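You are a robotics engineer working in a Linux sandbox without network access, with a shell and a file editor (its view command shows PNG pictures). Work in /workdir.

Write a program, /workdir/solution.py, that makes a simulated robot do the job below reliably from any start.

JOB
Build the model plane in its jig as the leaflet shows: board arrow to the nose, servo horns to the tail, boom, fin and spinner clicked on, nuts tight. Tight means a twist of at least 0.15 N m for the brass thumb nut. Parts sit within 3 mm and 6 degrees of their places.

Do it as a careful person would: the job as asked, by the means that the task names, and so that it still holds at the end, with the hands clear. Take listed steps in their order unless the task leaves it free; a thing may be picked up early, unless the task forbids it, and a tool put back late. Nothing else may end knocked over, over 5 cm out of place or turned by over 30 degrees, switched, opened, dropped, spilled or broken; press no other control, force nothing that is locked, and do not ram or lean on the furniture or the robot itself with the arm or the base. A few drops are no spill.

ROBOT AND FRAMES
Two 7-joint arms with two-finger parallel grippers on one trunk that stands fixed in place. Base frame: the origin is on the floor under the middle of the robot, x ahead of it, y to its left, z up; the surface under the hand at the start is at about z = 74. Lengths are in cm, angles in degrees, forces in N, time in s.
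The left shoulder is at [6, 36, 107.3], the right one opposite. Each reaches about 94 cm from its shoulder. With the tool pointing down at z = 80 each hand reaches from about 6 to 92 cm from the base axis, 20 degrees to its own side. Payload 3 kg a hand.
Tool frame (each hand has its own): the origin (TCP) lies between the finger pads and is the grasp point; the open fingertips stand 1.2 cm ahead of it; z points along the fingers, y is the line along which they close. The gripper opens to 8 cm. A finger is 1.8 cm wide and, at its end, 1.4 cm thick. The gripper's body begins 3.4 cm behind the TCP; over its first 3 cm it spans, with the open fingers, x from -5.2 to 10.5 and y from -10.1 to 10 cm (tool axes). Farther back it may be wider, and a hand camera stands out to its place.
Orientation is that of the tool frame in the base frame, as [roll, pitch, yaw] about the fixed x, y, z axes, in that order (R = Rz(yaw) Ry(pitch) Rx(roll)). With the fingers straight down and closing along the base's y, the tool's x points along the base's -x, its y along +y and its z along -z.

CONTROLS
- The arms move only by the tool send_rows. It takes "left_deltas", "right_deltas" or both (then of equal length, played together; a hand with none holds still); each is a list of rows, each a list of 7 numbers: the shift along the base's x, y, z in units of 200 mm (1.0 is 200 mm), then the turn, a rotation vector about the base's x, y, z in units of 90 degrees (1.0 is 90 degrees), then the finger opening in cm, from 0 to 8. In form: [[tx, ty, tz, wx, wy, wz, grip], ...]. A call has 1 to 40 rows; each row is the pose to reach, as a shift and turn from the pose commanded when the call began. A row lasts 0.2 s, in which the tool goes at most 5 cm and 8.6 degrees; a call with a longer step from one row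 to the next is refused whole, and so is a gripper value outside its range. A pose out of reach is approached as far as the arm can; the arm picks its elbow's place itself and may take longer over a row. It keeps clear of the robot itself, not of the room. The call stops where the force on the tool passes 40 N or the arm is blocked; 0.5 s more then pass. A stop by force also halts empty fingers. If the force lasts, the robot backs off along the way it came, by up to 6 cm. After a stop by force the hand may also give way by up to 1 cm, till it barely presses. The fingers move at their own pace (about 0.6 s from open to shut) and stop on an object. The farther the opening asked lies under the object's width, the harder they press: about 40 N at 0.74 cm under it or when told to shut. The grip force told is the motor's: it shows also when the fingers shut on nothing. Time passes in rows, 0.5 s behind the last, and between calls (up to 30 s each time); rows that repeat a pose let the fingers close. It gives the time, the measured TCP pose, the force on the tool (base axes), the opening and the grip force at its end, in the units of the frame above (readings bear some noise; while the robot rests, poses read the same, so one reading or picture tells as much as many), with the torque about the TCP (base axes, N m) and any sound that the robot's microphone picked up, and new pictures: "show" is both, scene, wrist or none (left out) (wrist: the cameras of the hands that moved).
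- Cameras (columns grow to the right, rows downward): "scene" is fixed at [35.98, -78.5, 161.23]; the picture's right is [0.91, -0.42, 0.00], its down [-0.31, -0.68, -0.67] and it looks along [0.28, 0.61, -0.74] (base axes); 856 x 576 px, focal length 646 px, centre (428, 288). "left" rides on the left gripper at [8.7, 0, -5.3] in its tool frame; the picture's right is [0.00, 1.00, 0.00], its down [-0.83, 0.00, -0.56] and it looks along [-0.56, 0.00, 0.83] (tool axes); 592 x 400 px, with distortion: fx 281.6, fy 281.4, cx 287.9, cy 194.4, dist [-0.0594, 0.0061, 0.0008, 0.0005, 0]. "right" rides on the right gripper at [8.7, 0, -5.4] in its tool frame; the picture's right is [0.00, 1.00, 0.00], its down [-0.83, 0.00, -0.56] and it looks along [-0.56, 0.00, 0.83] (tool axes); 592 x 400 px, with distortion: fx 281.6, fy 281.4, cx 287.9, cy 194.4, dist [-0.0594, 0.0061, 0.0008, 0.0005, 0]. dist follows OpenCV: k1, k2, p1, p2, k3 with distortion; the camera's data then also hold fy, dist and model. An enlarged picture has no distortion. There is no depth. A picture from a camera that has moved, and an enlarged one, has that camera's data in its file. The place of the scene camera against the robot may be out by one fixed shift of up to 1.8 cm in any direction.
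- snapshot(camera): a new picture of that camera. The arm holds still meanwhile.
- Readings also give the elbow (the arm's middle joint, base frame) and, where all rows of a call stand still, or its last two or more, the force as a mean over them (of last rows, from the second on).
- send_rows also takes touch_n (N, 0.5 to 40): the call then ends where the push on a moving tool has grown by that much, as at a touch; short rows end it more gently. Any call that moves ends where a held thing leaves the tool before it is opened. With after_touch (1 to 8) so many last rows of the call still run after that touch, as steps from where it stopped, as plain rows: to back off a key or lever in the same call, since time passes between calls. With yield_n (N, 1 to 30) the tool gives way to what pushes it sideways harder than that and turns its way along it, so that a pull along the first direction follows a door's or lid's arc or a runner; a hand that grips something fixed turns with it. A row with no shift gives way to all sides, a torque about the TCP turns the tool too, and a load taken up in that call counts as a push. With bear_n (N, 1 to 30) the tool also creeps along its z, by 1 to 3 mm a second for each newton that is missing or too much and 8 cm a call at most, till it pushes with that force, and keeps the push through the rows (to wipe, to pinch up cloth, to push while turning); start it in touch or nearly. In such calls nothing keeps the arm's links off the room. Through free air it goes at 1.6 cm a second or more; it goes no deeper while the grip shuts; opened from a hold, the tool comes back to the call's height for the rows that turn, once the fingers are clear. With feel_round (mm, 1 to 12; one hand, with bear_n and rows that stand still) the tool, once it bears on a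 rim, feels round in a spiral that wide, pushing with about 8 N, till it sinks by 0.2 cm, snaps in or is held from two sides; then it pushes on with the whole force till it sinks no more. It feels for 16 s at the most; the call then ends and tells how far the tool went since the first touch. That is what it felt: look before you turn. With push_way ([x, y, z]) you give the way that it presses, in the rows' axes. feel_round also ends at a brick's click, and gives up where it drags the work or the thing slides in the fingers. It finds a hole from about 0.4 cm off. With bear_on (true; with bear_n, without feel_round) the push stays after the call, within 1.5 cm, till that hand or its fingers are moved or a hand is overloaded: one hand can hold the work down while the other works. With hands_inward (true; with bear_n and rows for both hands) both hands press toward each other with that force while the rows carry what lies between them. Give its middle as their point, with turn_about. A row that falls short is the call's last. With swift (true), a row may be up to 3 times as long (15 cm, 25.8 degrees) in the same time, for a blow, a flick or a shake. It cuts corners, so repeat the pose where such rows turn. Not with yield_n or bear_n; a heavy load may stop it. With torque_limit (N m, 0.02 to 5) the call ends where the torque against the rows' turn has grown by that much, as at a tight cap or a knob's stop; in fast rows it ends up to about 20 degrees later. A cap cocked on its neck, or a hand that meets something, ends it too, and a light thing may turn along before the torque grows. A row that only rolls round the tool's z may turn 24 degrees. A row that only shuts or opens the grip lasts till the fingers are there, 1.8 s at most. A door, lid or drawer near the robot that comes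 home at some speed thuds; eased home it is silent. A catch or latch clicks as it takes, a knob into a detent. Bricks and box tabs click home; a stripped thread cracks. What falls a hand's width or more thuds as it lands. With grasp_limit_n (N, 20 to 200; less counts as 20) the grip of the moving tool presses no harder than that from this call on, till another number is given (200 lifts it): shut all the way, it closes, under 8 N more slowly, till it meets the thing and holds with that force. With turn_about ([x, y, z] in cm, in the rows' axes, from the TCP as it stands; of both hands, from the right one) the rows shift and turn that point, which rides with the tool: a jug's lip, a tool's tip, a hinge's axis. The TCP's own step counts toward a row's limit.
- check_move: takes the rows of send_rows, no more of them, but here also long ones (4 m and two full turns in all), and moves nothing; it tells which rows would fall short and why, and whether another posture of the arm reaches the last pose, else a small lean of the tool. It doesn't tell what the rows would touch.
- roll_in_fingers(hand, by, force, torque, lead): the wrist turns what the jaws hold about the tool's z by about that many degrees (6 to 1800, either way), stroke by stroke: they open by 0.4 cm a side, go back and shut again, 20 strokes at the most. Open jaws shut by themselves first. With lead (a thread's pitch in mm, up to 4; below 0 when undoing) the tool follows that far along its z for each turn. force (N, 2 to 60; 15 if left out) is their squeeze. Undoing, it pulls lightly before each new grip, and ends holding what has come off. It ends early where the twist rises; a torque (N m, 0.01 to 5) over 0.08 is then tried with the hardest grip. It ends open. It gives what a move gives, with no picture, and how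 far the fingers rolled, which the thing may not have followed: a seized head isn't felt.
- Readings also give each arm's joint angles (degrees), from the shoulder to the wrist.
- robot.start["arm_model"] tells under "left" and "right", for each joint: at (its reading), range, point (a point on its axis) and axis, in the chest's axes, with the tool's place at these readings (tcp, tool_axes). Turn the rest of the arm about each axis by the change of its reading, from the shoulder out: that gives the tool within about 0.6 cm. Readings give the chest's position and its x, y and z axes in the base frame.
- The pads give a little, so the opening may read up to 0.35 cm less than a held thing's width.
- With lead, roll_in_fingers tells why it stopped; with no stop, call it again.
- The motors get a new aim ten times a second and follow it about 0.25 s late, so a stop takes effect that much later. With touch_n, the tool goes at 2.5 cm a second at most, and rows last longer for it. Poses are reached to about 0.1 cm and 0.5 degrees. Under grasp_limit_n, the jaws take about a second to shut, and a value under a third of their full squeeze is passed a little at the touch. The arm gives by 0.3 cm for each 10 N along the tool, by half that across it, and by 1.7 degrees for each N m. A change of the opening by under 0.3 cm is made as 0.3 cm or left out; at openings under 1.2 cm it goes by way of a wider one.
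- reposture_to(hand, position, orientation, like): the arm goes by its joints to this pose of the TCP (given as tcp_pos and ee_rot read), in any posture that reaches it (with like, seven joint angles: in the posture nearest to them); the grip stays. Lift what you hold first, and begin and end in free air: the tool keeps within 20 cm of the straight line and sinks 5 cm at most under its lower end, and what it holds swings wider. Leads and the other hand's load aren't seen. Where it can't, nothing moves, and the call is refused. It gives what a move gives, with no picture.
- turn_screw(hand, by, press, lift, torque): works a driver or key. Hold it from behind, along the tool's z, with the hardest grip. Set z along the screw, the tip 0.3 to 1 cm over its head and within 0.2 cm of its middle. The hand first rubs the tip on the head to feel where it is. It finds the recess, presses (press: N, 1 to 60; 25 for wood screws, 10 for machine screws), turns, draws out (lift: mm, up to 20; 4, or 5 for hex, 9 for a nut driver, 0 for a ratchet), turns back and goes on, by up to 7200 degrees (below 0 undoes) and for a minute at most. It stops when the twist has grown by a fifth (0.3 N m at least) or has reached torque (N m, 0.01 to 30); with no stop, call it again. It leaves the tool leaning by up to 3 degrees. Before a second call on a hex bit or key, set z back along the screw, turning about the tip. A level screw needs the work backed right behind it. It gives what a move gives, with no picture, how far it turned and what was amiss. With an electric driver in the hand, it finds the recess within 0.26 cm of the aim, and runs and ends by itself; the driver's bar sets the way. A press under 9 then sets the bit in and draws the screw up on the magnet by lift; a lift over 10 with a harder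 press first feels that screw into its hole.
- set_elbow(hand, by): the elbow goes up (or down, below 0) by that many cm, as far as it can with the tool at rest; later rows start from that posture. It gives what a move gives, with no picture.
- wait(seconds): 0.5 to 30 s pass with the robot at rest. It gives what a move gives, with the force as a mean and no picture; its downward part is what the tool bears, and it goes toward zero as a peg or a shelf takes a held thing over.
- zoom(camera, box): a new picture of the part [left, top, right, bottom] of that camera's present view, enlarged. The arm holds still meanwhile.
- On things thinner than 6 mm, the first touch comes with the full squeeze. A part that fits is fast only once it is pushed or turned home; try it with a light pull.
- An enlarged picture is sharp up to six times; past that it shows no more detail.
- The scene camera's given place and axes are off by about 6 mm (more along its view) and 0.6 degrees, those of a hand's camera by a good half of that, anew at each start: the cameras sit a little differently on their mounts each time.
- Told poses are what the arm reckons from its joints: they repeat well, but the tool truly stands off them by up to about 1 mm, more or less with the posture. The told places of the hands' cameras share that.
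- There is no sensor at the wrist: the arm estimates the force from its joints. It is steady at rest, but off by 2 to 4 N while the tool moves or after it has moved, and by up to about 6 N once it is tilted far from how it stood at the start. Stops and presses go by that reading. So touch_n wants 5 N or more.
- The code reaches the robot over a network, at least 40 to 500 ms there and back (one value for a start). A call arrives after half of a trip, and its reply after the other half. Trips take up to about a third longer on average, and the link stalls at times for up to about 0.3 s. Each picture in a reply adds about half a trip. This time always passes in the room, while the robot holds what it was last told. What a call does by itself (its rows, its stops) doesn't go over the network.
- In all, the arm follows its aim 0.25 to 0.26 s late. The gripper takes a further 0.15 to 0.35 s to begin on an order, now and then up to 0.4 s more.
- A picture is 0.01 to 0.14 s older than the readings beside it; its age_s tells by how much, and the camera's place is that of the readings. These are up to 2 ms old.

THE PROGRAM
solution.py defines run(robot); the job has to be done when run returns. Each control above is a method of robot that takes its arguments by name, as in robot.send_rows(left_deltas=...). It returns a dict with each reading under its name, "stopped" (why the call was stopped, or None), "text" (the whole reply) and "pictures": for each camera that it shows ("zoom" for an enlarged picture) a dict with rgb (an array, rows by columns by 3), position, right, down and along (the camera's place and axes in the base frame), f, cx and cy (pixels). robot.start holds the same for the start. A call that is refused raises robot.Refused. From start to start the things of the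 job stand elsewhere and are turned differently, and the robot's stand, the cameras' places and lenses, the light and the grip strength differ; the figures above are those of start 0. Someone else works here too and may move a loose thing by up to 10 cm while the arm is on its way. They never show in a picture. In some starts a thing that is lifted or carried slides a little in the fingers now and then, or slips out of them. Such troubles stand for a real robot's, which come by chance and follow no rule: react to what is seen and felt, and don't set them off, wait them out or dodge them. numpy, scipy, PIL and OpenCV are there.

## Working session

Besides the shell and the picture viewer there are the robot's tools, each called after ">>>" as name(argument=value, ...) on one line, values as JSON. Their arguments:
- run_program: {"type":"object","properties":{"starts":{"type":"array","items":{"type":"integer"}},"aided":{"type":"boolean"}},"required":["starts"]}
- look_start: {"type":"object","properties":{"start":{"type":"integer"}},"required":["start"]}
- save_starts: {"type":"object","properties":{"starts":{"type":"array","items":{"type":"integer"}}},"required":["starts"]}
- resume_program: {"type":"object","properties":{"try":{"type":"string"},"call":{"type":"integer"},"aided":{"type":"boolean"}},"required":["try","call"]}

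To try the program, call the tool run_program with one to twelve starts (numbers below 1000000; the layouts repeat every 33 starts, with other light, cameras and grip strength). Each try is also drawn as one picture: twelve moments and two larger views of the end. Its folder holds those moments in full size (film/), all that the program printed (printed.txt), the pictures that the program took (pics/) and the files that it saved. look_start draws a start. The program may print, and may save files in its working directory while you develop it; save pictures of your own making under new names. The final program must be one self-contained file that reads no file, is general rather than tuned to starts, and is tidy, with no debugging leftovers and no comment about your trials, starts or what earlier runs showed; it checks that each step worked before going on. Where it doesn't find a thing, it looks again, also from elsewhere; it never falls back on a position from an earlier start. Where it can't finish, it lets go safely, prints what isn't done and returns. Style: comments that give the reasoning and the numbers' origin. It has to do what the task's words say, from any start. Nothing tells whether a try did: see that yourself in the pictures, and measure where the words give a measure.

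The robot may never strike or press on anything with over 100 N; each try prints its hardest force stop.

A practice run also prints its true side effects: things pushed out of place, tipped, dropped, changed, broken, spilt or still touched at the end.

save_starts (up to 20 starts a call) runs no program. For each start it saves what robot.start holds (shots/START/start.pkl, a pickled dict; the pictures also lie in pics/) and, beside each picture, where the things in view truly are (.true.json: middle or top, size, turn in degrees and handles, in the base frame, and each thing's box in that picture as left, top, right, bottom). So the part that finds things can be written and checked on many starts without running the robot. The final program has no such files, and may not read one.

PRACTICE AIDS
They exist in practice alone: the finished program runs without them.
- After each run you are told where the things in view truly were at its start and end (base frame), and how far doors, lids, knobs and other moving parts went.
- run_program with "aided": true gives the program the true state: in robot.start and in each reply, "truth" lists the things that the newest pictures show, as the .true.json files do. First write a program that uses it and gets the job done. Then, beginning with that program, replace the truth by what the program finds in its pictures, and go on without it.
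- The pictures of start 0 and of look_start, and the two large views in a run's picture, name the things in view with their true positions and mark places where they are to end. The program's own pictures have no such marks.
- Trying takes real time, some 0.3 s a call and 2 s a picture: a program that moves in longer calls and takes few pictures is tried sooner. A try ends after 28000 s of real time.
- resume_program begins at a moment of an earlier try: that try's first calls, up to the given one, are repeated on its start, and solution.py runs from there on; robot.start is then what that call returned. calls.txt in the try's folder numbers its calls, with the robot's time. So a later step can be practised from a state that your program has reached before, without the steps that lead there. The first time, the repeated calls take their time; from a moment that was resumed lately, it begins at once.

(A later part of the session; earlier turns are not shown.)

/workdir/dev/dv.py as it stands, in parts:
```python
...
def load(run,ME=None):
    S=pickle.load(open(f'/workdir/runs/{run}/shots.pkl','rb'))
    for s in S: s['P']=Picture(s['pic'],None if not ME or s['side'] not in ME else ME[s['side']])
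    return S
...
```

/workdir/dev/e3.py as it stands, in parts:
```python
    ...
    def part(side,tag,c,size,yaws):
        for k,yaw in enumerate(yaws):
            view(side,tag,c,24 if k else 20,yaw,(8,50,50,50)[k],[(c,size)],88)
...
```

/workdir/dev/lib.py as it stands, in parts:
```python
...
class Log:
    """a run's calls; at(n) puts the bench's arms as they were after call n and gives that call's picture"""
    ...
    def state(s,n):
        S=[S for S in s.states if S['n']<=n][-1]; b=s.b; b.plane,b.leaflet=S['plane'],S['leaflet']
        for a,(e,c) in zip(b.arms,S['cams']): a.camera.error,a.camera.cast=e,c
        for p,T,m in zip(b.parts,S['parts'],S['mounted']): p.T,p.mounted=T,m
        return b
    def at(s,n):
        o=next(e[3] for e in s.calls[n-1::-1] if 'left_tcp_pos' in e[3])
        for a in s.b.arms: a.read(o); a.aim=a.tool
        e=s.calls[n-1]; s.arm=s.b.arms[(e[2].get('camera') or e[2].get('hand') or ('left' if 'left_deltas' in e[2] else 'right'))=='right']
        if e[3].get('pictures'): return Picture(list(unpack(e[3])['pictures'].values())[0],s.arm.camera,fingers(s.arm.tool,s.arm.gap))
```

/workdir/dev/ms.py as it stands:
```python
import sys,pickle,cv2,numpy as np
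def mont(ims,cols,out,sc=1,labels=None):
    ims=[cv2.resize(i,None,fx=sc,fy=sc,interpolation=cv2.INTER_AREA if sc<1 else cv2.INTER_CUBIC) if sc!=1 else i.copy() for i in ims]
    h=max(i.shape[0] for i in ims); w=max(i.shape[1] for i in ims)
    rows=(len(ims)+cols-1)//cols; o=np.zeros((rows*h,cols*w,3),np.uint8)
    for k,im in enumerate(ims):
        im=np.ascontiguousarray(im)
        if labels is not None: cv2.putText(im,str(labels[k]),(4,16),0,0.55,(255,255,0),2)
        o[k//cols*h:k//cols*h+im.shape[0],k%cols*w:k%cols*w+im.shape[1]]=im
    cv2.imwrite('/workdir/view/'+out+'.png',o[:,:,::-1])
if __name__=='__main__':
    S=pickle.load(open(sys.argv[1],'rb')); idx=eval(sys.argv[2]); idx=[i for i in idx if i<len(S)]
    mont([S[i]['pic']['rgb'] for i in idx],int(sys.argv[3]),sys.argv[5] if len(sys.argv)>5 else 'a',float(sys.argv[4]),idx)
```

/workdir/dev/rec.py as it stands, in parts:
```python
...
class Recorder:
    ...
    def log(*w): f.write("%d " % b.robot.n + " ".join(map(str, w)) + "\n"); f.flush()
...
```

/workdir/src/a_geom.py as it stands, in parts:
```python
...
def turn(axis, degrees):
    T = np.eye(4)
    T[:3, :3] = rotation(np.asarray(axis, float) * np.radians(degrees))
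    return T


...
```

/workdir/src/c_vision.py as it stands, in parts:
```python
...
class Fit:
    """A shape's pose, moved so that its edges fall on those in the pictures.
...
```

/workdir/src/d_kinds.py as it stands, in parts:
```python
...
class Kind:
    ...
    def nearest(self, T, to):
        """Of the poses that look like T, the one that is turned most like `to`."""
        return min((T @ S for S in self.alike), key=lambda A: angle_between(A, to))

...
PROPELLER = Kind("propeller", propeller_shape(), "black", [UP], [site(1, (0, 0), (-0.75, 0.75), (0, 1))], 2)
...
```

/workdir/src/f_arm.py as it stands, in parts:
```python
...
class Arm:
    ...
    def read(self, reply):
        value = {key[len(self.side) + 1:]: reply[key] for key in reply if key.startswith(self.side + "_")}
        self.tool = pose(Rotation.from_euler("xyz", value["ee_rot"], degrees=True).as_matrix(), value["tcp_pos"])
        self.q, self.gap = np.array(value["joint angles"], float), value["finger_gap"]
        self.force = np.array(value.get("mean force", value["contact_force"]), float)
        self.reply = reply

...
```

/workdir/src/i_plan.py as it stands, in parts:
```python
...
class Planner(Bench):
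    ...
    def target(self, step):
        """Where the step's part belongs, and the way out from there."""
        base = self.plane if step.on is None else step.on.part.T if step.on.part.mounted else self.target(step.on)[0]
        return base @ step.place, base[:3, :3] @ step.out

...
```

View /workdir/view/a.png

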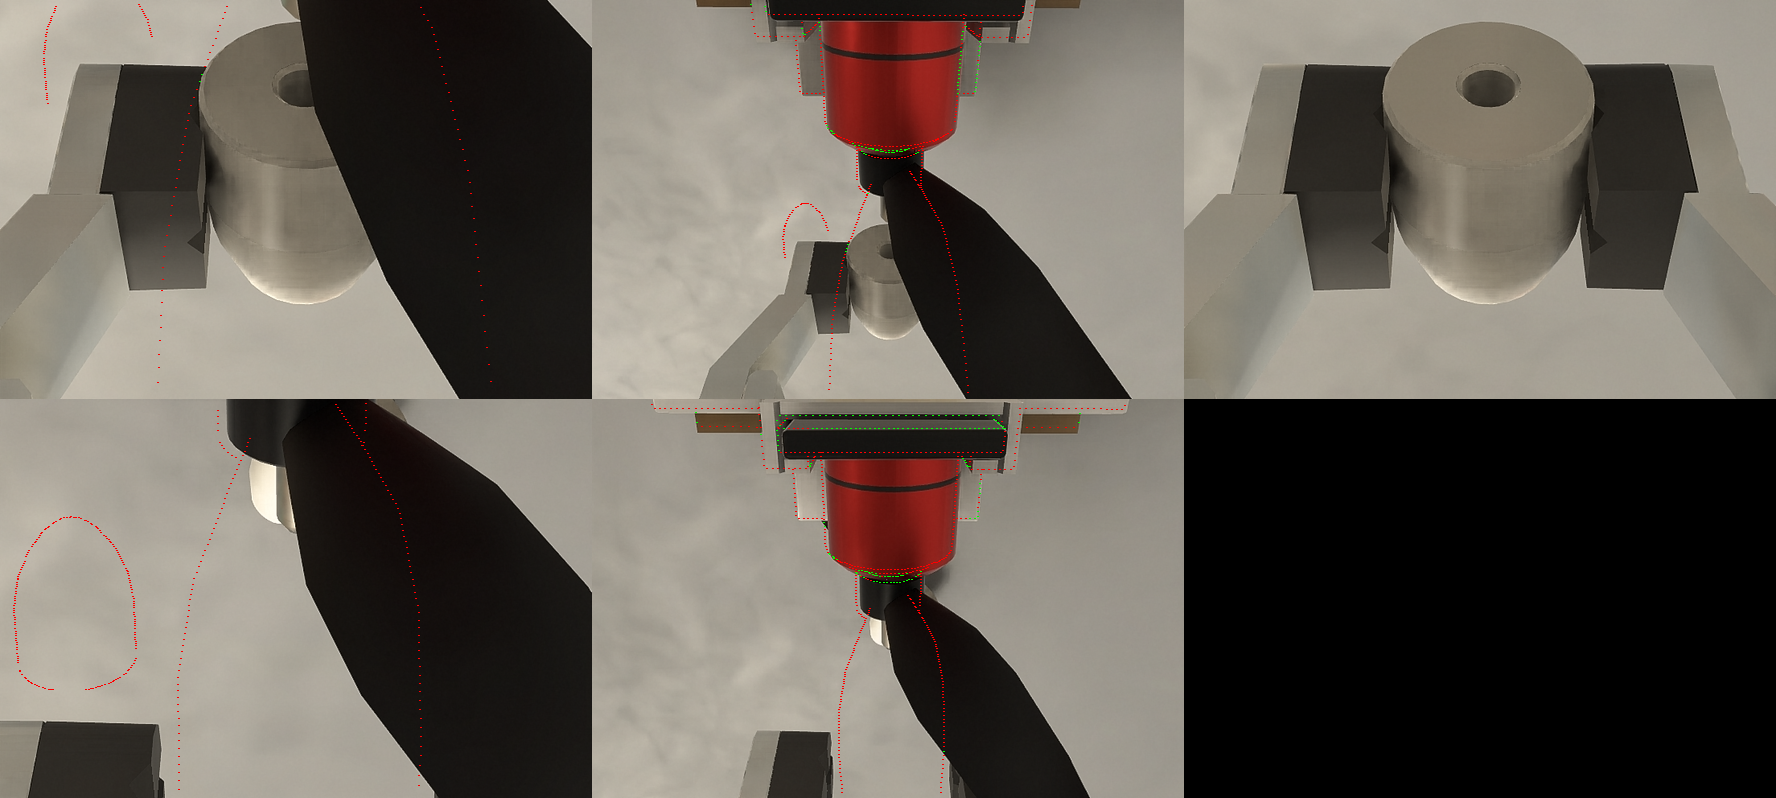

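```bash
cd /workdir; sed -n '95,167p' src/d_kinds.py
```

```text
BATTERY = Kind("battery", battery_shape(), "yellow", [UP, OVER, LEFT],
               [site(1, (-2.85, 2.85), (-1.5, 1.5), (0.25, 1.95)), site(0, (-3.1, 3.1), (-1.25, 1.25), (0.25, 1.95), 1)], 2)
SPACER = Kind("spacer", spacer_shape(), "blue", [UP, FRONT], [site(1, (0, 0), (-0.6, 0.6), (0.05, 1.25))], 24)
BOARD = Kind("board", board_shape(), "mint", [UP, OVER],
             [site(1, (-1.1, 1.1), (-2.5, 2.5), (0, 1.1)),
              *[site(0, (-1.1, 1.1), (y - 0.25, y + 0.25), (0.16, 1.1), 2) for y in (-2.25, 2.25)]])
BOOM = Kind("boom", boom_shape(), "orange", [UP, LEFT, RIGHT],
            [site(1, (-2, 2), (-1, 1), (0, 2)), site(2, (-2, 2), (-1, 1), (0, 2), 2),
             *[site(axis, (x - 2.3, x + 2.3), (-0.7, 0.7), (0, 1.4), 1) for axis in (1, 2) for x in (-4.4, -9)],
             site(1, (-15.8, -11.4), (-1, 1), (0, 1.4), 2), site(0, (-15.05, -12.15), (0, 0), (1.4, 3.65), 2)], usual=3)
TAILPLANE = Kind("tailplane", tailplane_shape(), "card", [UP, OVER],
                 [site(1, (-2.2, 2.2), (-0.8, 0.8), (0.3, 1.2)), site(0, (-2.2, 2.2), (-0.8, 0.8), (0.3, 1.2), 0.5)],
                 halves=SIDES)
FIN = Kind("fin", fin_shape(), "card", [(96.4, 0), (-96.4, 0), UP],
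           [site(0, (-2.2, 2.2), (-0.9, 0.9), (0, 1.4)), site(1, (-2.2, 2.2), (-0.9, 0.9), (0, 1.4)),
            site(2, (-2.2, 2.2), (-0.9, -0.3), (0, 1.4), 2), site(2, (-2.2, 2.2), (0.3, 0.9), (0, 1.4), 2)], usual=2)
WINGS = [Kind(f"{paint}-tipped wing", wing_shape(s, paint), paint + " card", [UP, (180 + 12 * s, 0)],
              [site(1, (-2.4, 2.4), (-0.9, 0.9), (0.3, 3)), site(0, (-2.4, 2.4), (-0.9, 0.9), (0.3, 3), 0.6)])
         for s, paint in ((1, "red"), (-1, "green"))]
BRIDGE = Kind("bridge", bridge_shape(), "orange", [UP],
              [site(0, (-1.3, 1.3), (y - 2, y + 2), (0, 0.79), abs(y) / 3) for y in (0, 4.7)], 2)
NUT = Kind("thumb nut", nut_shape(), "brass", [UP, OVER, FRONT], [site(1, (0, 0), (-1.2, 1.2), (0.4, 1.25))], 24)
MOTOR = Kind("motor", motor_shape(), "red", [UP, (0, 101.7)], [site(1, (0, 0), (-1.4, 1.4), (0.4, 2.82))], 4)
PROPELLER = Kind("propeller", propeller_shape(), "black", [UP], [site(1, (0, 0), (-0.75, 0.75), (0, 1))], 2)
SPINNER = Kind("spinner", spinner_shape(), "white", [(0, 97), UP], [site(1, (0, 0), (-1.1, 1.1), (0, 1.16))], 24, usual=2)

# Large and distinct parts are looked for first, so that their pixels can't be taken for a smaller one's.
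KIT = [*WINGS, TAILPLANE, FIN, BOOM, BRIDGE, BATTERY, PROPELLER, MOTOR, BOARD, RECEIVER, *[NUT] * 2, *[SPACER] * 4,
       *[SERVO] * 2, SPINNER]


class Part:
    """One piece of the kit.  T is its pose (None while unknown), `in_hand` its pose in the tool that holds it.
    `pushes` counts how often it was let go in its place without being home."""

    def __init__(self, kind):
        self.kind, self.shape = kind, kind.shape
        self.T, self.in_hand, self.last_seen, self.pushes, self.mounted = None, None, None, 0, False

    @property
    def level(self):
        """The height of what it lies on."""
        return apply(self.T, self.shape.points)[:, 2].min()

    def lose(self, near):
        self.T, self.in_hand, self.last_seen, self.pushes = None, None, near, 0


class Step:
    """One part's place, as a pose in the frame of what it goes on: an earlier step's part, or else the fuselage.

    It comes in against `out` (in that frame) and is guided over the last `lead` cm.  `fix` is how it is made fast.
    What goes on `level` doesn't drop the last of the way by itself.
    """

    def __init__(self, kind, place, lead, on=None, out=Z, fix=None):
        self.kind, self.place, self.lead, self.on, self.out, self.fix = kind, place, lead, on, np.array(out), fix
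        self.part, self.level = None, on is not None and on.kind is MOTOR


def leaflet_steps():
    """The steps in the leaflet's order.  Heights are sums of the parts' own; leads are those of pegs and pockets."""
    boom = Step(BOOM, shift(-15.21, 0, PAD_TOP), 1.63, fix="click")
    motor = Step(MOTOR, shift(13.09, 0, SHAFT_Z) @ turn(Y, 90), 3.1)
    return [*[Step(SERVO, shift(-5.8, 1.7 * s, FLOOR), 1.0) for s in SIDES],
            Step(RECEIVER, shift(-10.4, 0, FLOOR), 0.6), Step(BATTERY, shift(9.2, 0, FLOOR), 0.8),
            *[Step(SPACER, shift(1.8 * s, 1.8 * t, FLOOR), 2.4) for s in SIDES for t in SIDES],
            Step(BOARD, shift(0, 0, FLOOR + 1.3), 1.1), boom,
            Step(TAILPLANE, shift(-13.6, 0, 1.4), 2.4, boom), Step(FIN, shift(-13.6, 0, 2.6), 1.2, boom, fix="click"),
            *[Step(wing, shift(2.8, 5.5 * s, PAD_TOP), 4.84) for wing, s in zip(WINGS, (1, -1))],
            Step(BRIDGE, shift(4.0, 0, PAD_TOP + 3.0), 1.84),
            *[Step(NUT, shift(4.0, 5.5 * s, PAD_TOP + 3.79), 1.05, fix="thread") for s in SIDES], motor,
            Step(PROPELLER, shift(0, 0, 3.35), 2.13, motor), Step(SPINNER, shift(0, 0, 4.35), 1.13, motor, fix="click")]
```

```bash
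cd /workdir && for r in runs/039_* runs/03[2-5]_*; do echo "== $r $(grep -E 'spinner (mount|move|push|drag)' $r/log.txt | sed -E 's/ +/ /g; s/h\[.*\]//' | tr '\n' '|' | cut -c1-220) $(grep -A14 -E 'spinner mount' $r/log.txt | grep -E 'TROUBLE' | head -2 | tr '\n' ' ')"; done 2>/dev/null | cut -c1-260
```

```text
== runs/039_start132 674 spinner move l c4.0 w2.2+0.6/0.7 -27>-23 |691 spinner mount r c0.5 w2.2+1.2/0.7 +27>+20 | 
== runs/039_start133 618 spinner mount r c3.1 w2.2+1.2/0.2 +16>+18 | 
== runs/039_start134 636 spinner mount r c2.0 w2.2+1.2/0.2 +16>+10 | 
== runs/039_start135 258 spinner drag r c6.1 w2.4+0.6/0.6 +15>+15 |279 spinner move r c1.6 w2.2+0.6/0.7 +6>+7 |614 spinner mount r c0.5 w2.2+1.2/0.7 +27>+20 | 
== runs/039_start136 300 spinner drag r c6.5 w2.4+0.6/0.6 +41>+41 |646 spinner mount r c0.5 w2.2+1.2/0.7 +28>+20 | 
== runs/039_start137 339 spinner push r c1.8 [ 0 -1 0] [-2.2 20.2 5.6 3.1 0.5 0.1 10.8]|719 spinner mount r c4.0 w2.2+0.6/0.7 +49>+40 | 
== runs/039_start139 614 spinner move l c5.4 w2.2+0.6/0.7 -35>-33 |632 spinner mount r c0.6 w2.2+1.2/0.7 +27>+20 | 
== runs/039_start140 698 spinner mount r c2.8 w2.2+0.6/0.2 +17>+10  short|736 spinner mount r c0.8 w2.2+1.2/0.7 +29>+20 | 729   TROUBLE it doesn't show in its place 
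== runs/039_start148 584 spinner move l c0.4 w2.2+1.2/0.7 -24>-13 |589 spinner move l c0.4 w2.2+1.2/0.7 -21>-23 |604 spinner mount r c0.7 w2.2+1.2/0.7 +27>+20 | 
== runs/039_start151 738 spinner mount r c2.6 w2.2+1.2/0.2 +17>+10 | 
== runs/039_start153 601 spinner mount r c2.8 w2.2+0.6/0.2 +17>+10  short|627 spinner mount r c0.5 w2.2+0.7/0.7 +20>+20 |643 spinner mount r c0.5 w2.2+0.7/0.7 +20>+20 | 
== runs/039_start154 672 spinner mount r c0.7 w2.2+1.2/0.7 +27>+20 | 
== runs/032_start46  
== runs/032_start47  
== runs/032_start48  
== runs/032_start49  
== runs/032_start50  
== runs/032_start51  
== runs/032_start52  
== runs/032_start53  
== runs/032_start54  
== runs/032_start55  
== runs/033_start33 592 spinner move l c4.0 w2.2+0.6/0.7 -27>-23 |609 spinner mount r c0.6 w2.2+1.2/0.7 +27>+20 |634 spinner mount r c0.6 w2.2+1.2/0.7 +27>+20 |658 spinner mount r c0.6 w2.2+1.2/0.7 +27>+20 |682 spinner mount r c0.6 w2.2+1.2 625   TROUBLE it do
== runs/033_start36 303 spinner move r c2.7 w2.2+0.6/0.7 -15>-3 |700 spinner mount r c1.8 w2.2+1.2/0.7 +27>+19 |724 spinner mount r c1.8 w2.2+1.2/0.7 +27>+19 |746 spinner mount r c1.8 w2.2+1.2/0.7 +27>+19 |750 spinner mount r c1.7 w2.2+1.2/ 716   TROUBLE it do
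== runs/033_start71  
== runs/033_start73 628 spinner move l c5.4 w2.2+0.6/0.7 -35>-33 |646 spinner mount r c0.6 w2.2+1.2/0.7 +27>+20 |671 spinner mount r c0.6 w2.2+1.2/0.7 +27>+20 |676 spinner mount r c0.5 w2.2+1.2/0.7 +18>+20 |679 spinner mount r c0.6 w2.2+1.2 662   TROUBLE it do
== runs/034_start104 342 spinner push r c2.4 [ 0 -1 0] [-2.2 19.6 5.8 4. 0.6 0.4 14.3]| 
== runs/034_start66 614 spinner move l c4.0 w2.2+0.6/0.7 -26>-23 |623 spinner move r c3.6 w2.2+0.6/0.7 -17>-13 |641 spinner mount r c1.3 w2.2+1.2/0.7 +27>+20 | 
== runs/034_start67 692 spinner mount r c2.3 w2.2+1.2/0.2 +16>+9 | 
== runs/034_start68 610 spinner mount r c2.0 w2.2+1.2/0.2 +16>+10 | 
== runs/034_start70 242 spinner drag r c4.6 w2.4+0.6/0.6 +40>+40 | 
== runs/034_start72 347 spinner push l c1.7 [ 0 -1 0] [-117. 10.7 7. 4. 0.2 -0. 15.4]|682 spinner mount r c0.6 w2.2+1.2/0.7 +28>+20 | 
== runs/034_start74 744 spinner move r c0.0 w2.2+1.2/0.7 -2>-3 |759 spinner mount r c0.7 w2.2+1.2/0.7 +27>+19 | 
== runs/035_start110 574 spinner mount r c0.6 w2.2+1.2/0.7 +28>+20 | 
== runs/035_start75 677 spinner mount r c0.7 w2.2+1.2/0.7 +24>+19 | 
== runs/035_start76 347 spinner push l c2.3 [0 1 0] [ 0. 25.9 -2.4 -3.8 0.6 -0.1 16.3]|363 spinner push l c1.2 [0 1 0] [-19.8 12.3 -2.7 -3.6 0.2 0. 10.8]|696 spinner mount l c2.3 w2.2+1.2/0.7 +15>+18  short| 
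== runs/035_start78 635 spinner mount r c0.5 w2.2+1.2/0.7 +27>+19 |654 spinner push r c1.2 [0 1 0] [-132.6 25. -0.6 -3.9 0.2 -0.4 4.3]|670 spinner mount r c2.3 w2.2+1.2/0.7 +41>-49 | 647   TROUBLE stopped in row 7 (right hand): the held thing left the tool; th
== runs/035_start79 704 spinner mount r c3.1 w2.2+1.2/0.7 +49>+39 | 
== runs/035_start80 332 spinner push r c0.9 [ 0 -1 0] [24.8 3.9 2.9 3.9 0.2 0. 8.3]|679 spinner move r c0.0 w2.2+1.2/0.7 -4>-3 |698 spinner mount r c0.6 w2.2+1.2/0.7 +27>+20 | 
== runs/035_start81 650 spinner mount r c0.6 w2.2+1.2/0.7 +28>+19 | 
== runs/035_start82  
== runs/035_start83 743 spinner mount r c0.6 w2.2+1.2/0.7 +27>+19 | 
== runs/035_start84 270 spinner push l c2.2 [ 0 -1 0] [-17.3 -12.9 2.1 3. 0.9 0.4 10. ]|288 spinner push l c1.2 [0 1 0] [87.7 -7. -2.8 -4. 0.2 -0. 11.5]|616 spinner mount r c1.2 w2.2+1.2/0.7 +21>+20 | 
== runs/035_start85  
== runs/035_start86 257 spinner push l c1.9 [0 1 0] [ 8.5 -15.6 -2.8 -4. 0.2 0.2 17. ]|674 spinner move l c0.1 w2.2+1.2/0.7 -14>-13 |691 spinner mount r c0.7 w2.2+1.2/0.7 +27>+20 | 
```

```bash
cd /workdir && cat dev/lib.py | head -80; sed -n '/^class Fit/,/^class /p' src/c_vision.py
```

```text
import os; os.environ["OPENBLAS_NUM_THREADS"]="1"
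import warnings; warnings.filterwarnings('ignore',message='Gimbal')
import sys,pickle,json,glob,time
sys.path.insert(0,'/workdir/dev')
for _f in sorted(glob.glob('/workdir/src/*.py')): exec(compile(open(_f).read(),_f,'exec'))
from ms import mont
np.set_printoptions(precision=2,suppress=True,linewidth=190)
def show(T): return np.r_[T[:3,3],Rotation.from_matrix(T[:3,:3]).as_euler('xyz',degrees=True)]
def tp(o,s): return pose(Rotation.from_euler('xyz',o[s+'_ee_rot'],degrees=True).as_matrix(),o[s+'_tcp_pos'])
def overlay(p,items,sc=1,others=(),sig=1.3):
    im=cv2.resize(p.rgb,None,fx=sc,fy=sc,interpolation=cv2.INTER_CUBIC)
    for sh,T in items:
        t=Trace(p,sh,T,3*sig,[(a,b) for a,b in list(items)+list(others) if a is not sh or b is not T],most=1500)
        if not len(t.at): continue
        su=t.support(inv(p.T)@T,sig)
        for uv,s in zip(t.uv,su):
            u,v=((uv+.5)*sc-.5).round().astype(int); im[v,u]=(0,255,0) if s>.4 else (255,0,0); im[v,min(u+1,im.shape[1]-1)]=im[v,u]
    return im
def unpack(o):
    o=dict(o)
    if o.get('pictures'): o['pictures']={k:{**v,'rgb':cv2.imdecode(np.frombuffer(v['rgb'],np.uint8),1)} for k,v in o['pictures'].items()}
    return o
def rundir(r):
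    return r if os.path.isdir(r) else sorted(glob.glob(f'/workdir/runs/{r}'))[-1]
def readlog(r):
    L=[]
    with open(rundir(r)+'/log.pkl','rb') as f:
        while True:
            try: L.append(pickle.load(f))
            except EOFError: return L
class Fake:
    class Refused(Exception): pass
    def __init__(s,st): s.start=st
def survey_of(r,count=14):
    L=readlog(r); st=unpack(L[0][1]); b=Bench(Fake(st)); first=[Picture(st['pictures'][a.side],a.camera,fingers(a.tool,8)) for a in b.arms]; P=[]
    for e in L[1:]:
        if e[0]!='call': continue
        o=unpack(e[3])
        if 'left_tcp_pos' in o:
            for a in b.arms: a.read(o); a.aim=a.tool
        elif e[1]=='snapshot':
            a=b.arms[e[2]['camera']=='right']; P.append(Picture(o['pictures'][a.side],a.camera,fingers(a.tool,a.gap)))
            if len(P)==2 and P[0].camera is not P[1].camera: first,P=P,[]
            if len(P)==count: break
    return b,first,P
def bench_of(r):
    d=rundir(r)
    with open(d+'/log.pkl','rb') as f: st=unpack(pickle.load(f)[1])
    S=pickle.load(open(d+'/state.pkl','rb')); b=(Job if 'Job' in globals() else Planner)(Fake(st))
    b.plane,b.leaflet=S['plane'],S['leaflet']
    for a,(e,c) in zip(b.arms,S['cams']):
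        a.camera.error,a.camera.cast=e,c; a.aim=a.tool=a.parking; a.q=a.chain.posture(a.parking)[0]
    for p,T in zip(b.parts,S['parts']): p.T=None if T is None else p.kind.grounded(T,b.plane[2,3])
    return b
class Log:
    """a run's calls; at(n) puts the bench's arms as they were after call n and gives that call's picture"""
    def __init__(s,r):
        s.d=rundir(r); L=readlog(r); s.calls=[e for e in L if e[0]=='call']; s.states=pickle.load(open(s.d+'/states.pkl','rb'))
        s.b=Job(Fake(unpack(L[0][1]))); s.b.log=lambda *a:None
    def state(s,n):
        S=[S for S in s.states if S['n']<=n][-1]; b=s.b; b.plane,b.leaflet=S['plane'],S['leaflet']
        for a,(e,c) in zip(b.arms,S['cams']): a.camera.error,a.camera.cast=e,c
        for p,T,m in zip(b.parts,S['parts'],S['mounted']): p.T,p.mounted=T,m
        return b
    def at(s,n):
        o=next(e[3] for e in s.calls[n-1::-1] if 'left_tcp_pos' in e[3])
        for a in s.b.arms: a.read(o); a.aim=a.tool
        e=s.calls[n-1]; s.arm=s.b.arms[(e[2].get('camera') or e[2].get('hand') or ('left' if 'left_deltas' in e[2] else 'right'))=='right']
        if e[3].get('pictures'): return Picture(list(unpack(e[3])['pictures'].values())[0],s.arm.camera,fingers(s.arm.tool,s.arm.gap))
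class Fit:
    """A shape's pose, moved so that its edges fall on those in the pictures.

    `spread` says how far off the pose T may be: three shifts and three angles, in `axes`, about `pivot`.
    `slack` is how far beside each edge to search (cm).  Afterwards `T` is the pose, `moved` the nudge that led
    to it, `covariance` that nudge's, and `support` the share of the `count` edge points that were found.
    """

    def __init__(self, shape, T, pictures, spread, slack, axes=np.eye(4), pivot=None, others=(), region=None):
        middle = apply(T, shape.middle) if pivot is None else pivot
        spread = np.r_[spread[:3], np.radians(spread[3:])]
        self.T, self.frame, self.moved, self.covariance = T, pose(axes, middle), np.zeros(6), np.diag(spread ** 2)
        self.support, self.count, self.proof = 0.0, 0, 0.0
        reach = slack
        while True:
            traces = [Trace(p, shape, self.T, min(reach * p.scale(middle) + 2, 70), others, region=region) for p in pictures]
            traces = [t for t in traces if len(t.at) >= 8]
            if not traces:
                return
            # The shapes are right to about 0.15 mm, and no edge is found to better than a pixel.
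            floor = [max(1.0, 0.015 * t.picture.scale(middle)) for t in traces]
            sigmas = [max(low, reach * t.picture.scale(middle) / 3) for low, t in zip(floor, traces)]
            if reach == slack:
                self.moved = self._guess(traces, sigmas, spread, slack)
                sigmas = [max(low, sigma / 2) for low, sigma in zip(floor, sigmas)]
            for _ in range(5):
                self.T = self.frame @ nudge(self.moved) @ inv(self.frame) @ T
                H, b = np.diag(spread ** -2), -self.moved / spread ** 2
                for t, sigma in zip(traces, sigmas):
                    gap, trust, J = self._slopes(t, sigma)
                    # Errors along an edge go together: a picture is worth some 40 separate measurements.
                    weight = trust * min(1, 40 / len(gap)) / (sigma / 2) ** 2
                    # An outline that is 0.06 mm too wide all round shows just like one that is nearer.
                    swell = np.sum(unit(t.uv - t.uv.mean(0)) * t.normal, 1) * 0.006 * t.picture.scale(middle)
                    pull = (J - np.outer(swell, (swell * weight) @ J) / (swell ** 2 @ weight + 1)).T * weight
                    H, b = H + pull @ J, b + pull @ gap
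                self.moved += np.linalg.solve(H, b)
            self.T = self.frame @ nudge(self.moved) @ inv(self.frame) @ T
            if reach < slack and sigmas == floor:
                break
            reach /= 2.5
        found = np.concatenate([t.support(inv(t.picture.T) @ self.T, 1.3 * sigma) for t, sigma in zip(traces, sigmas)])
        self.support, self.count, self.covariance = found.mean(), len(found), np.linalg.inv(H)
        # A glimpse of a few edge points proves little: by chance, a fifth of them meet some edge.
        self.proof = self.support + (0.2 - self.support) / (1 + self.count / (20 * shape.radius))

    def _slopes(self, trace, sigma):
        to_camera = inv(trace.picture.T)
        gap, trust, slope = trace.misfit(to_camera @ self.T, sigma)
        slope = slope @ (to_camera @ self.frame)[:3, :3]
        return gap, trust, np.c_[slope, np.cross(apply(inv(self.frame) @ self.T, trace.at) - self.moved[:3], slope)]

    def _guess(self, traces, sigmas, spread, slack):
        """The best of many trial nudges, lest an edge be drawn to its neighbour."""
        lever = np.linalg.norm(apply(inv(self.frame) @ self.T, traces[0].at), axis=1).mean()
        size = np.minimum(spread, slack / 2 / np.array([1, 1, 1, lever, lever, lever]))
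        draws = size * np.random.default_rng(0).normal(size=(600, 6)) * np.linspace(0, 1.2, 600)[:, None] ** 0.5
        score = -0.5 * np.sum((draws / spread) ** 2, 1)
        for t, sigma in zip(traces, sigmas):
            few = slice(None, None, len(t.at) // 150 + 1)
            moved = draws @ self._slopes(t, sigma)[2][few].T
            near = t.strength[few] * np.exp(-2 * ((t.offset[few] - moved[..., None]) / sigma) ** 2)
            score += near.max(2).mean(1) * min(len(t.at), 100)
        return draws[score.argmax()]
```

```bash
cd /workdir && awk '$1>=580' runs/039_start153/log.txt | cut -c1-200; awk '$1>=690' runs/035_start76/log.txt | cut -c1-200
```

```text
583   sight 0.80/473 [0.05 0.06 0.02] [ 0.01  0.02 -0.19]
587   sight 0.73/514 [ 0.01  0.01 -0.05] [ 0.01 -0.   -0.01]
588   shut gap 1.39 of 1.50 28.4
594   hold 0.88 0.88/477 [0.02 0.1  0.05] [-0.23  0.61 -0.03] [0.01 0.1  0.05] [-0.24  0.68 -0.03]
594   base 0.75/59 [ 0.03 -0.23  0.01] [-0.48 -0.12  0.09] [0.04 0.95 0.11]
596   in left -0.00 of 2.13 [ 2.4 -2.4 -3.2]  False
597   press 8 [ 67.05 -21.74  83.06] [ 1.76 -3.41 -3.13] 
601   base 0.78/392 [0.02 0.11 0.08] [-0.08  0.17 -0.02] [0.02 0.39 0.03]
601   seat 0.83/476 [ 0.05 -0.    0.06] [-0.02 -0.23 -0.21]
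601 spinner mount r c2.8 w2.2+0.6/0.2 +17>+10 h[-0.75  0.    0.96] short
605   sight 0.89/353 [-0.03 -0.03 -0.02] [ 2.13 -2.17  1.02]
608   sight 0.71/357 [-0.02 -0.06 -0.07] [-1.51  1.91  0.31]
609   shut gap 2.11 of 2.20 27.9
614   hold 0.00 0.00/0 [0. 0. 0.] [0. 0. 0.] [0. 0. 0.] [0. 0. 0.]
618   hold 0.82 0.71/248 [ 0.01 -0.09  0.03] [ 0.16 -0.04 -0.01] [ 0.02 -0.07  0.05] [ 0.01 -1.46  1.37]
621   base 0.83/184 [ 0.08 -0.13  0.03] [-1.51 -0.22  0.01] [0.07 0.13 0.24]
623   in left 0.01 of 0.58 [ 2.2 -0.6 -1.2]  False
627   base 0.60/270 [ 0.08 -0.06  0.13] [ 0.17 -1.06  0.57] [0.08 0.1  0.29]
627   seat 0.64/143 [0.04 0.03 0.61] [3.22 8.06 0.17]
627 spinner mount r c0.5 w2.2+0.7/0.7 +20>+20 h[-0.63  0.    1.19]
632   sight 0.76/143 [ 0.09  0.13 -0.01] [10.37  2.49 -0.17]
635   sight 0.00/0 [ 0.05 -0.08  0.  ] [-0.07 -0.5  -0.77]
636   shut gap 2.11 of 2.20 26.9
637   press 14 [ 67.09 -22.82  83.39] [  0.41 -11.26  -0.85] 
638   press 22 [ 67.1  -22.68  83.43] [ -0.18 -18.97  -1.39] 
639   press 30 [ 67.12 -22.29  83.45] [ -1.9  -24.45  -0.59] 
643   base 0.89/205 [ 0.09 -0.09 -0.08] [-0.37  0.21  0.01] [0.07 0.08 0.4 ]
643   seat 0.79/218 [-0.    0.    0.51] [ 0.53 10.7  -0.66]
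643 spinner mount r c0.5 w2.2+0.7/0.7 +20>+20 h[-0.63  0.    1.19]
647   sight 0.65/151 [ 0.04  0.03 -0.06] [12.29  0.95 -0.91]
650   sight 0.00/0 [ 0.11 -0.01 -0.  ] [0.38 0.95 0.03]
651   shut gap 2.11 of 2.20 28.0
652   press 14 [ 67.07 -22.81  83.42] [ 1.28 -9.93 -1.04] 
653   press 22 [ 67.04 -22.3   83.43] [  0.49 -15.    -1.02] heard: snap
657   base 0.89/199 [ 0.04 -0.07 -0.12] [-0.19  0.24 -0.09] [0.07 0.08 0.41]
657   seat 0.86/248 [-0.11 -0.   -0.01] [ 0.21 -0.72 -1.94]
690   hold 0.83 0.83/486 [ 0.02 -0.02  0.13] [-0.53  0.72 -0.41] [-0.   -0.02  0.14] [-0.53  0.84 -0.4 ]
690   base 0.76/62 [-0.03 -0.11 -0.01] [ 0.37 -0.24  0.09] [0.05 0.96 0.09]
692   in left -0.02 of 2.13 [ 1.4 -0.5  0.6]  False
696   base 0.78/397 [-0.03  0.01  0.06] [0.35 0.08 0.08] [0.02 0.37 0.03]
696   seat 0.83/482 [0.05 0.   0.15] [-0.28  0.03  0.81]
696 spinner mount l c2.3 w2.2+1.2/0.7 +15>+18 h[-0.54  0.    1.56] short
701   sight 0.79/348 [ 0.05  0.01 -0.01] [-1.33  2.09  0.42]
704   sight 0.93/349 [ 0.03 -0.02 -0.03] [0.35 1.91 0.43]
705   shut gap 2.04 of 2.20 27.4
712   hold 0.66 0.66/234 [-0.12 -0.03  0.14] [ 0.43  0.16 -1.52] [-0.19 -0.06  0.19] [ 0.19  2.29 -0.18]
712   base 0.72/179 [-0.01 -0.04  0.04] [-0.3  -0.02  0.05] [0.1  0.11 0.2 ]
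714   in left 0.59 of 0.58 [-1.1 -1.1 -2. ] stopped in row 5 (left hand): the force on the tool changed  False
715   on left -0.50 [0.45 0.02 0.33] [-0.5  -8.54 -1.49] True heard: snap / stopped in row 3 (left hand): it sank and bears again, or is held from two sides; the commanded pose is now the measured one
719   base 0.54/323 [-0.04  0.2   0.27] [-0.15  0.96 -0.16] [0.1  0.12 0.14]
719   seat 0.73/230 [0.45 0.13 0.22] [-0.51 -1.72 -0.63]
```

```bash
cd /workdir && grep -h " short" runs/03[3-9]_*/log.txt | sed -E 's/^ *[0-9]+ //; s/ (mount).*/ \1/' | sort | uniq -c
cat > dev/n1.py <<'E'
"propeller's roll on its shaft in the pictures after it was mounted"
exec(open('/workdir/dev/lib.py').read())
for r in sys.argv[1:]:
    L=Log(r); out=[]
    txt=open(L.d+'/log.txt').read().split('\n')
    n0=[int(l.split()[0]) for l in txt if 'propeller mount' in l]
    if not n0: continue
    seats=[int(l.split()[0]) for l in txt if ('  seat' in l or '  base' in l) and int(l.split()[0])>n0[-1]]
    b=L.state(10**6); st=[s for s in b.steps if s.kind is PROPELLER][0]
    if st.part.T is None: continue
    home,o=b.target(st); home=PROPELLER.nearest(home,st.part.T)
    for n in sorted(set(seats))[1:]:
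        ps=[]
        for k in range(n,n-10,-1):
            if L.calls[k-1][1] in('zoom','snapshot'):
                p=L.at(k)
                if np.linalg.norm(L.arm.tool[:3,3]-home[:3,3])<7: ps.append(p)
                if len(ps)==2: break
        fits=[(a,Fit(PROPELLER.shape,home@turn(Z,a),ps,(.1,.1,.15,1,1,4),.4,home,home[:3,3])) for a in range(-40,41,8)]
        a,f=max(fits,key=lambda t:t[1].proof)
        out.append(f"{n}: {a+np.degrees(f.moved[5]):+.1f} ({f.support:.2f})")
    print(r,'axis up %.2f'%abs(home[2,0]),out)
E
python dev/n1.py $(cd runs; ls -d 039_* 035_* 034_*)
```

```text
      4 board mount
     18 fin mount
      1 motor mount
      4 spinner mount
034_start66 axis up 1.00 ['614: -0.9 (0.79)', '661: -1.2 (0.61)', '669: +0.8 (0.63)']
034_start67 axis up 1.00 ['692: -1.7 (0.82)', '713: -1.6 (0.57)', '722: -7.6 (0.55)']
034_start68 axis up 1.00 ['634: +1.4 (0.60)', '642: +3.6 (0.50)']
034_start72 axis up 1.00 ['704: +1.8 (0.66)', '713: +3.2 (0.63)']
034_start74 axis up 1.00 ['744: +1.2 (0.82)', '779: +1.2 (0.67)', '787: +1.7 (0.66)']
035_start110 axis up 1.00 ['574: +0.2 (0.83)', '593: +0.3 (0.58)', '601: +0.6 (0.66)']
035_start75 axis up 1.00 ['677: +0.8 (0.80)', '695: +1.0 (0.64)', '704: +2.0 (0.65)']
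035_start76 axis up 1.00 ['696: +0.7 (0.81)', '712: +0.7 (0.49)', '719: +1.7 (0.56)']
035_start78 axis up 1.00 ['683: +13.8 (0.47)', '692: +7.8 (0.53)']
035_start79 axis up 1.00 ['704: +0.3 (0.84)', '718: -0.4 (0.47)', '726: +0.8 (0.69)']
035_start80 axis up 1.00 ['679: -2.9 (0.75)', '718: +1.8 (0.31)', '727: -7.8 (0.66)']
035_start81 axis up 1.00 ['650: +0.2 (0.81)', '668: +0.5 (0.70)', '676: +0.4 (0.60)']
035_start83 axis up 1.00 ['761: +0.2 (0.60)', '770: +0.5 (0.64)']
035_start84 axis up 1.00 ['616: -0.9 (0.77)', '637: -0.8 (0.57)', '645: -0.7 (0.66)']
035_start86 axis up 1.00 ['712: +4.1 (0.66)', '721: +3.5 (0.63)']
039_start132 axis up 1.00 ['674: -1.7 (0.78)', '712: -1.7 (0.65)', '720: -5.5 (0.67)']
039_start133 axis up 1.00 ['618: -0.3 (0.78)', '635: -0.7 (0.56)', '644: -0.9 (0.57)']
039_start134 axis up 1.00 ['636: +1.1 (0.82)', '658: +1.0 (0.55)', '666: +1.9 (0.59)']
039_start135 axis up 1.00 ['614: +0.3 (0.79)', '637: +0.4 (0.59)', '646: +8.4 (0.61)']
039_start136 axis up 1.00 ['646: +0.8 (0.83)', '665: +1.1 (0.67)', '673: -0.3 (0.66)']
039_start137 axis up 1.00 ['719: -1.2 (0.84)', '735: -0.2 (0.40)', '741: +8.8 (0.65)', '747: +8.0 (0.62)', '756: +9.8 (0.58)']
039_start139 axis up 1.00 ['614: -0.1 (0.82)', '653: -0.5 (0.60)', '662: -0.5 (0.67)']
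039_start140 axis up 1.00 ['698: +0.3 (0.82)', '723: -16.3 (0.54)', '729: -16.8 (0.60)', '755: -17.9 (0.59)', '763: -8.5 (0.65)']
039_start148 axis up 1.00 ['584: +0.1 (0.76)', '626: -0.2 (0.54)', '634: -2.4 (0.66)']
039_start151 axis up 1.00 ['738: -0.1 (0.78)', '763: -0.3 (0.57)', '770: -0.4 (0.58)']
039_start153 axis up 1.00 ['601: -0.4 (0.81)', '621: -0.5 (0.55)', '627: -2.1 (0.61)', '643: -2.1 (0.59)', '657: -7.7 (0.53)']
039_start154 axis up 1.00 ['672: +0.3 (0.81)', '691: +0.2 (0.58)', '700: -3.4 (0.69)']
```

```bash
cd /workdir && ls view | head -50; ls start0 start0/pics shots | head -40; python - <<'E'
import json
d=json.load(open('/workdir/shots/0/pics/000_scene.true.json')) if __import__('os').path.exists('/workdir/shots/0/pics/000_scene.true.json') else None
print(str(d)[:2500])
E
```

```text
a.png
b.png
m0.png
m1.png
shots:
0
1
10
11
12
13
14
15
16
17
18
19
2
20
21
22
3
4
5
6
7
8
9

start0:
pics

start0/pics:
000_left.json
000_left.png
000_right.json
000_right.png
000_scene.json
000_scene.png
{'time_s': 0.0, 'things': [{'name': 'yellow battery', 'centre': [73.1, 44.2, 75.1], 'size': [6.2, 3.0, 2.2], 'yaw': 67.0, 'tilt': 0, 'foot_top_z': [74.0, 76.2], 'box': [350, 119, 364, 141]}, {'name': 'purple receiver', 'centre': [49.3, 9.9, 74.9], 'size': [2.2, 4.0, 1.8], 'yaw': 133.0, 'tilt': 0, 'foot_top_z': [74.0, 75.8], 'box': [291, 244, 313, 267]}, {'name': 'tail servo', 'centre': [44.5, 18.1, 75.8], 'size': [4.4, 1.3, 3.6], 'yaw': 86.0, 'tilt': 0, 'foot_top_z': [74.0, 77.6], 'box': [259, 223, 271, 243]}, {'name': 'tail servo', 'centre': [56.6, 8.2, 75.8], 'size': [4.4, 1.3, 3.6], 'yaw': -89.0, 'tilt': 0, 'foot_top_z': [74.0, 77.6], 'box': [335, 233, 348, 260]}, {'name': 'blue spacer', 'centre': [41.4, 38.0, 74.6], 'size': [1.2, 1.2, 1.3], 'yaw': 119.0, 'tilt':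 0, 'foot_top_z': [74.0, 75.3], 'box': [224, 178, 231, 186]}, {'name': 'blue spacer', 'centre': [55.4, 16.9, 74.6], 'size': [1.2, 1.2, 1.3], 'yaw': -92.0, 'tilt': 0, 'foot_top_z': [74.0, 75.3], 'box': [318, 221, 325, 229]}, {'name': 'blue spacer', 'centre': [62.1, 27.9, 74.6], 'size': [1.2, 1.2, 1.3], 'yaw': -93.0, 'tilt': 0, 'foot_top_z': [74.0, 75.3]}, {'name': 'blue spacer', 'centre': [76.4, 3.4, 74.6], 'size': [1.2, 1.2, 1.3], 'yaw': 18.0, 'tilt': 0, 'foot_top_z': [74.0, 75.3], 'box': [443, 234, 449, 242]}, {'name': 'controller board', 'centre': [71.4, -16.9, 74.5], 'size': [5.0, 5.0, 1.1], 'yaw': 46.0, 'tilt': 0, 'foot_top_z': [74.0, 75.1], 'box': [457, 307, 488, 336]}, {'name': 'cardboard tailplane', 'centre': [51.5, 30.3, 74.6], 'size': [5.2, 15.2, 1.2], 'yaw': -92.0, 'tilt': 0, 'foot_top_z': [74.0, 75.2], 'box': [246, 176, 319, 203]}, {'name': 'green-tipped wing', 'centre': [60.5, -47.7, 75.5], 'size': [8.8, 14.4, 3.0], 'yaw': 29.0, 'tilt': 0, 'foot_top_z': [74.0, 77.0], 'box': [451, 442, 548, 554]}, {'name': 'red-tipped wing', 'centre': [79.5, -40.8, 75.5], 'size': [8.8, 14.4, 3.0], 'yaw': -157.0, 'tilt': 0, 'foot_top_z': [74.0, 77.0], 'box': [533, 375, 640, 446]}, {'name': 'wing bridge', 'centre': [82.0, -24.0, 74.4], 'size': [2.6, 13.4, 0.8], 'yaw': 7.0, 'tilt': 0, 'foot_top_z': [74.0, 74.8], 'box': [514, 301, 575, 361]}, {'name': 'red motor', 'centre': [47.4, -1.9, 76.7], 'size': [3.8, 3.8, 5.5], 'yaw': 107.0, 'tilt': 0, 'foot_top_z': [74.0, 79.5], 'box': [297, 284, 321, 316]}, {'name': 'small propeller', 'centre': [85.0, 30.2, 74.5], 'size': [15.2, 1.7, 1.0], 'yaw': -151.0, 'tilt': 0, 'foot_top_z': [74.0, 75.0]}, {'name': 'tail boom', 'centre': [67.9, 11.5, 75.9], 'size': [17.8, 2.0
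```

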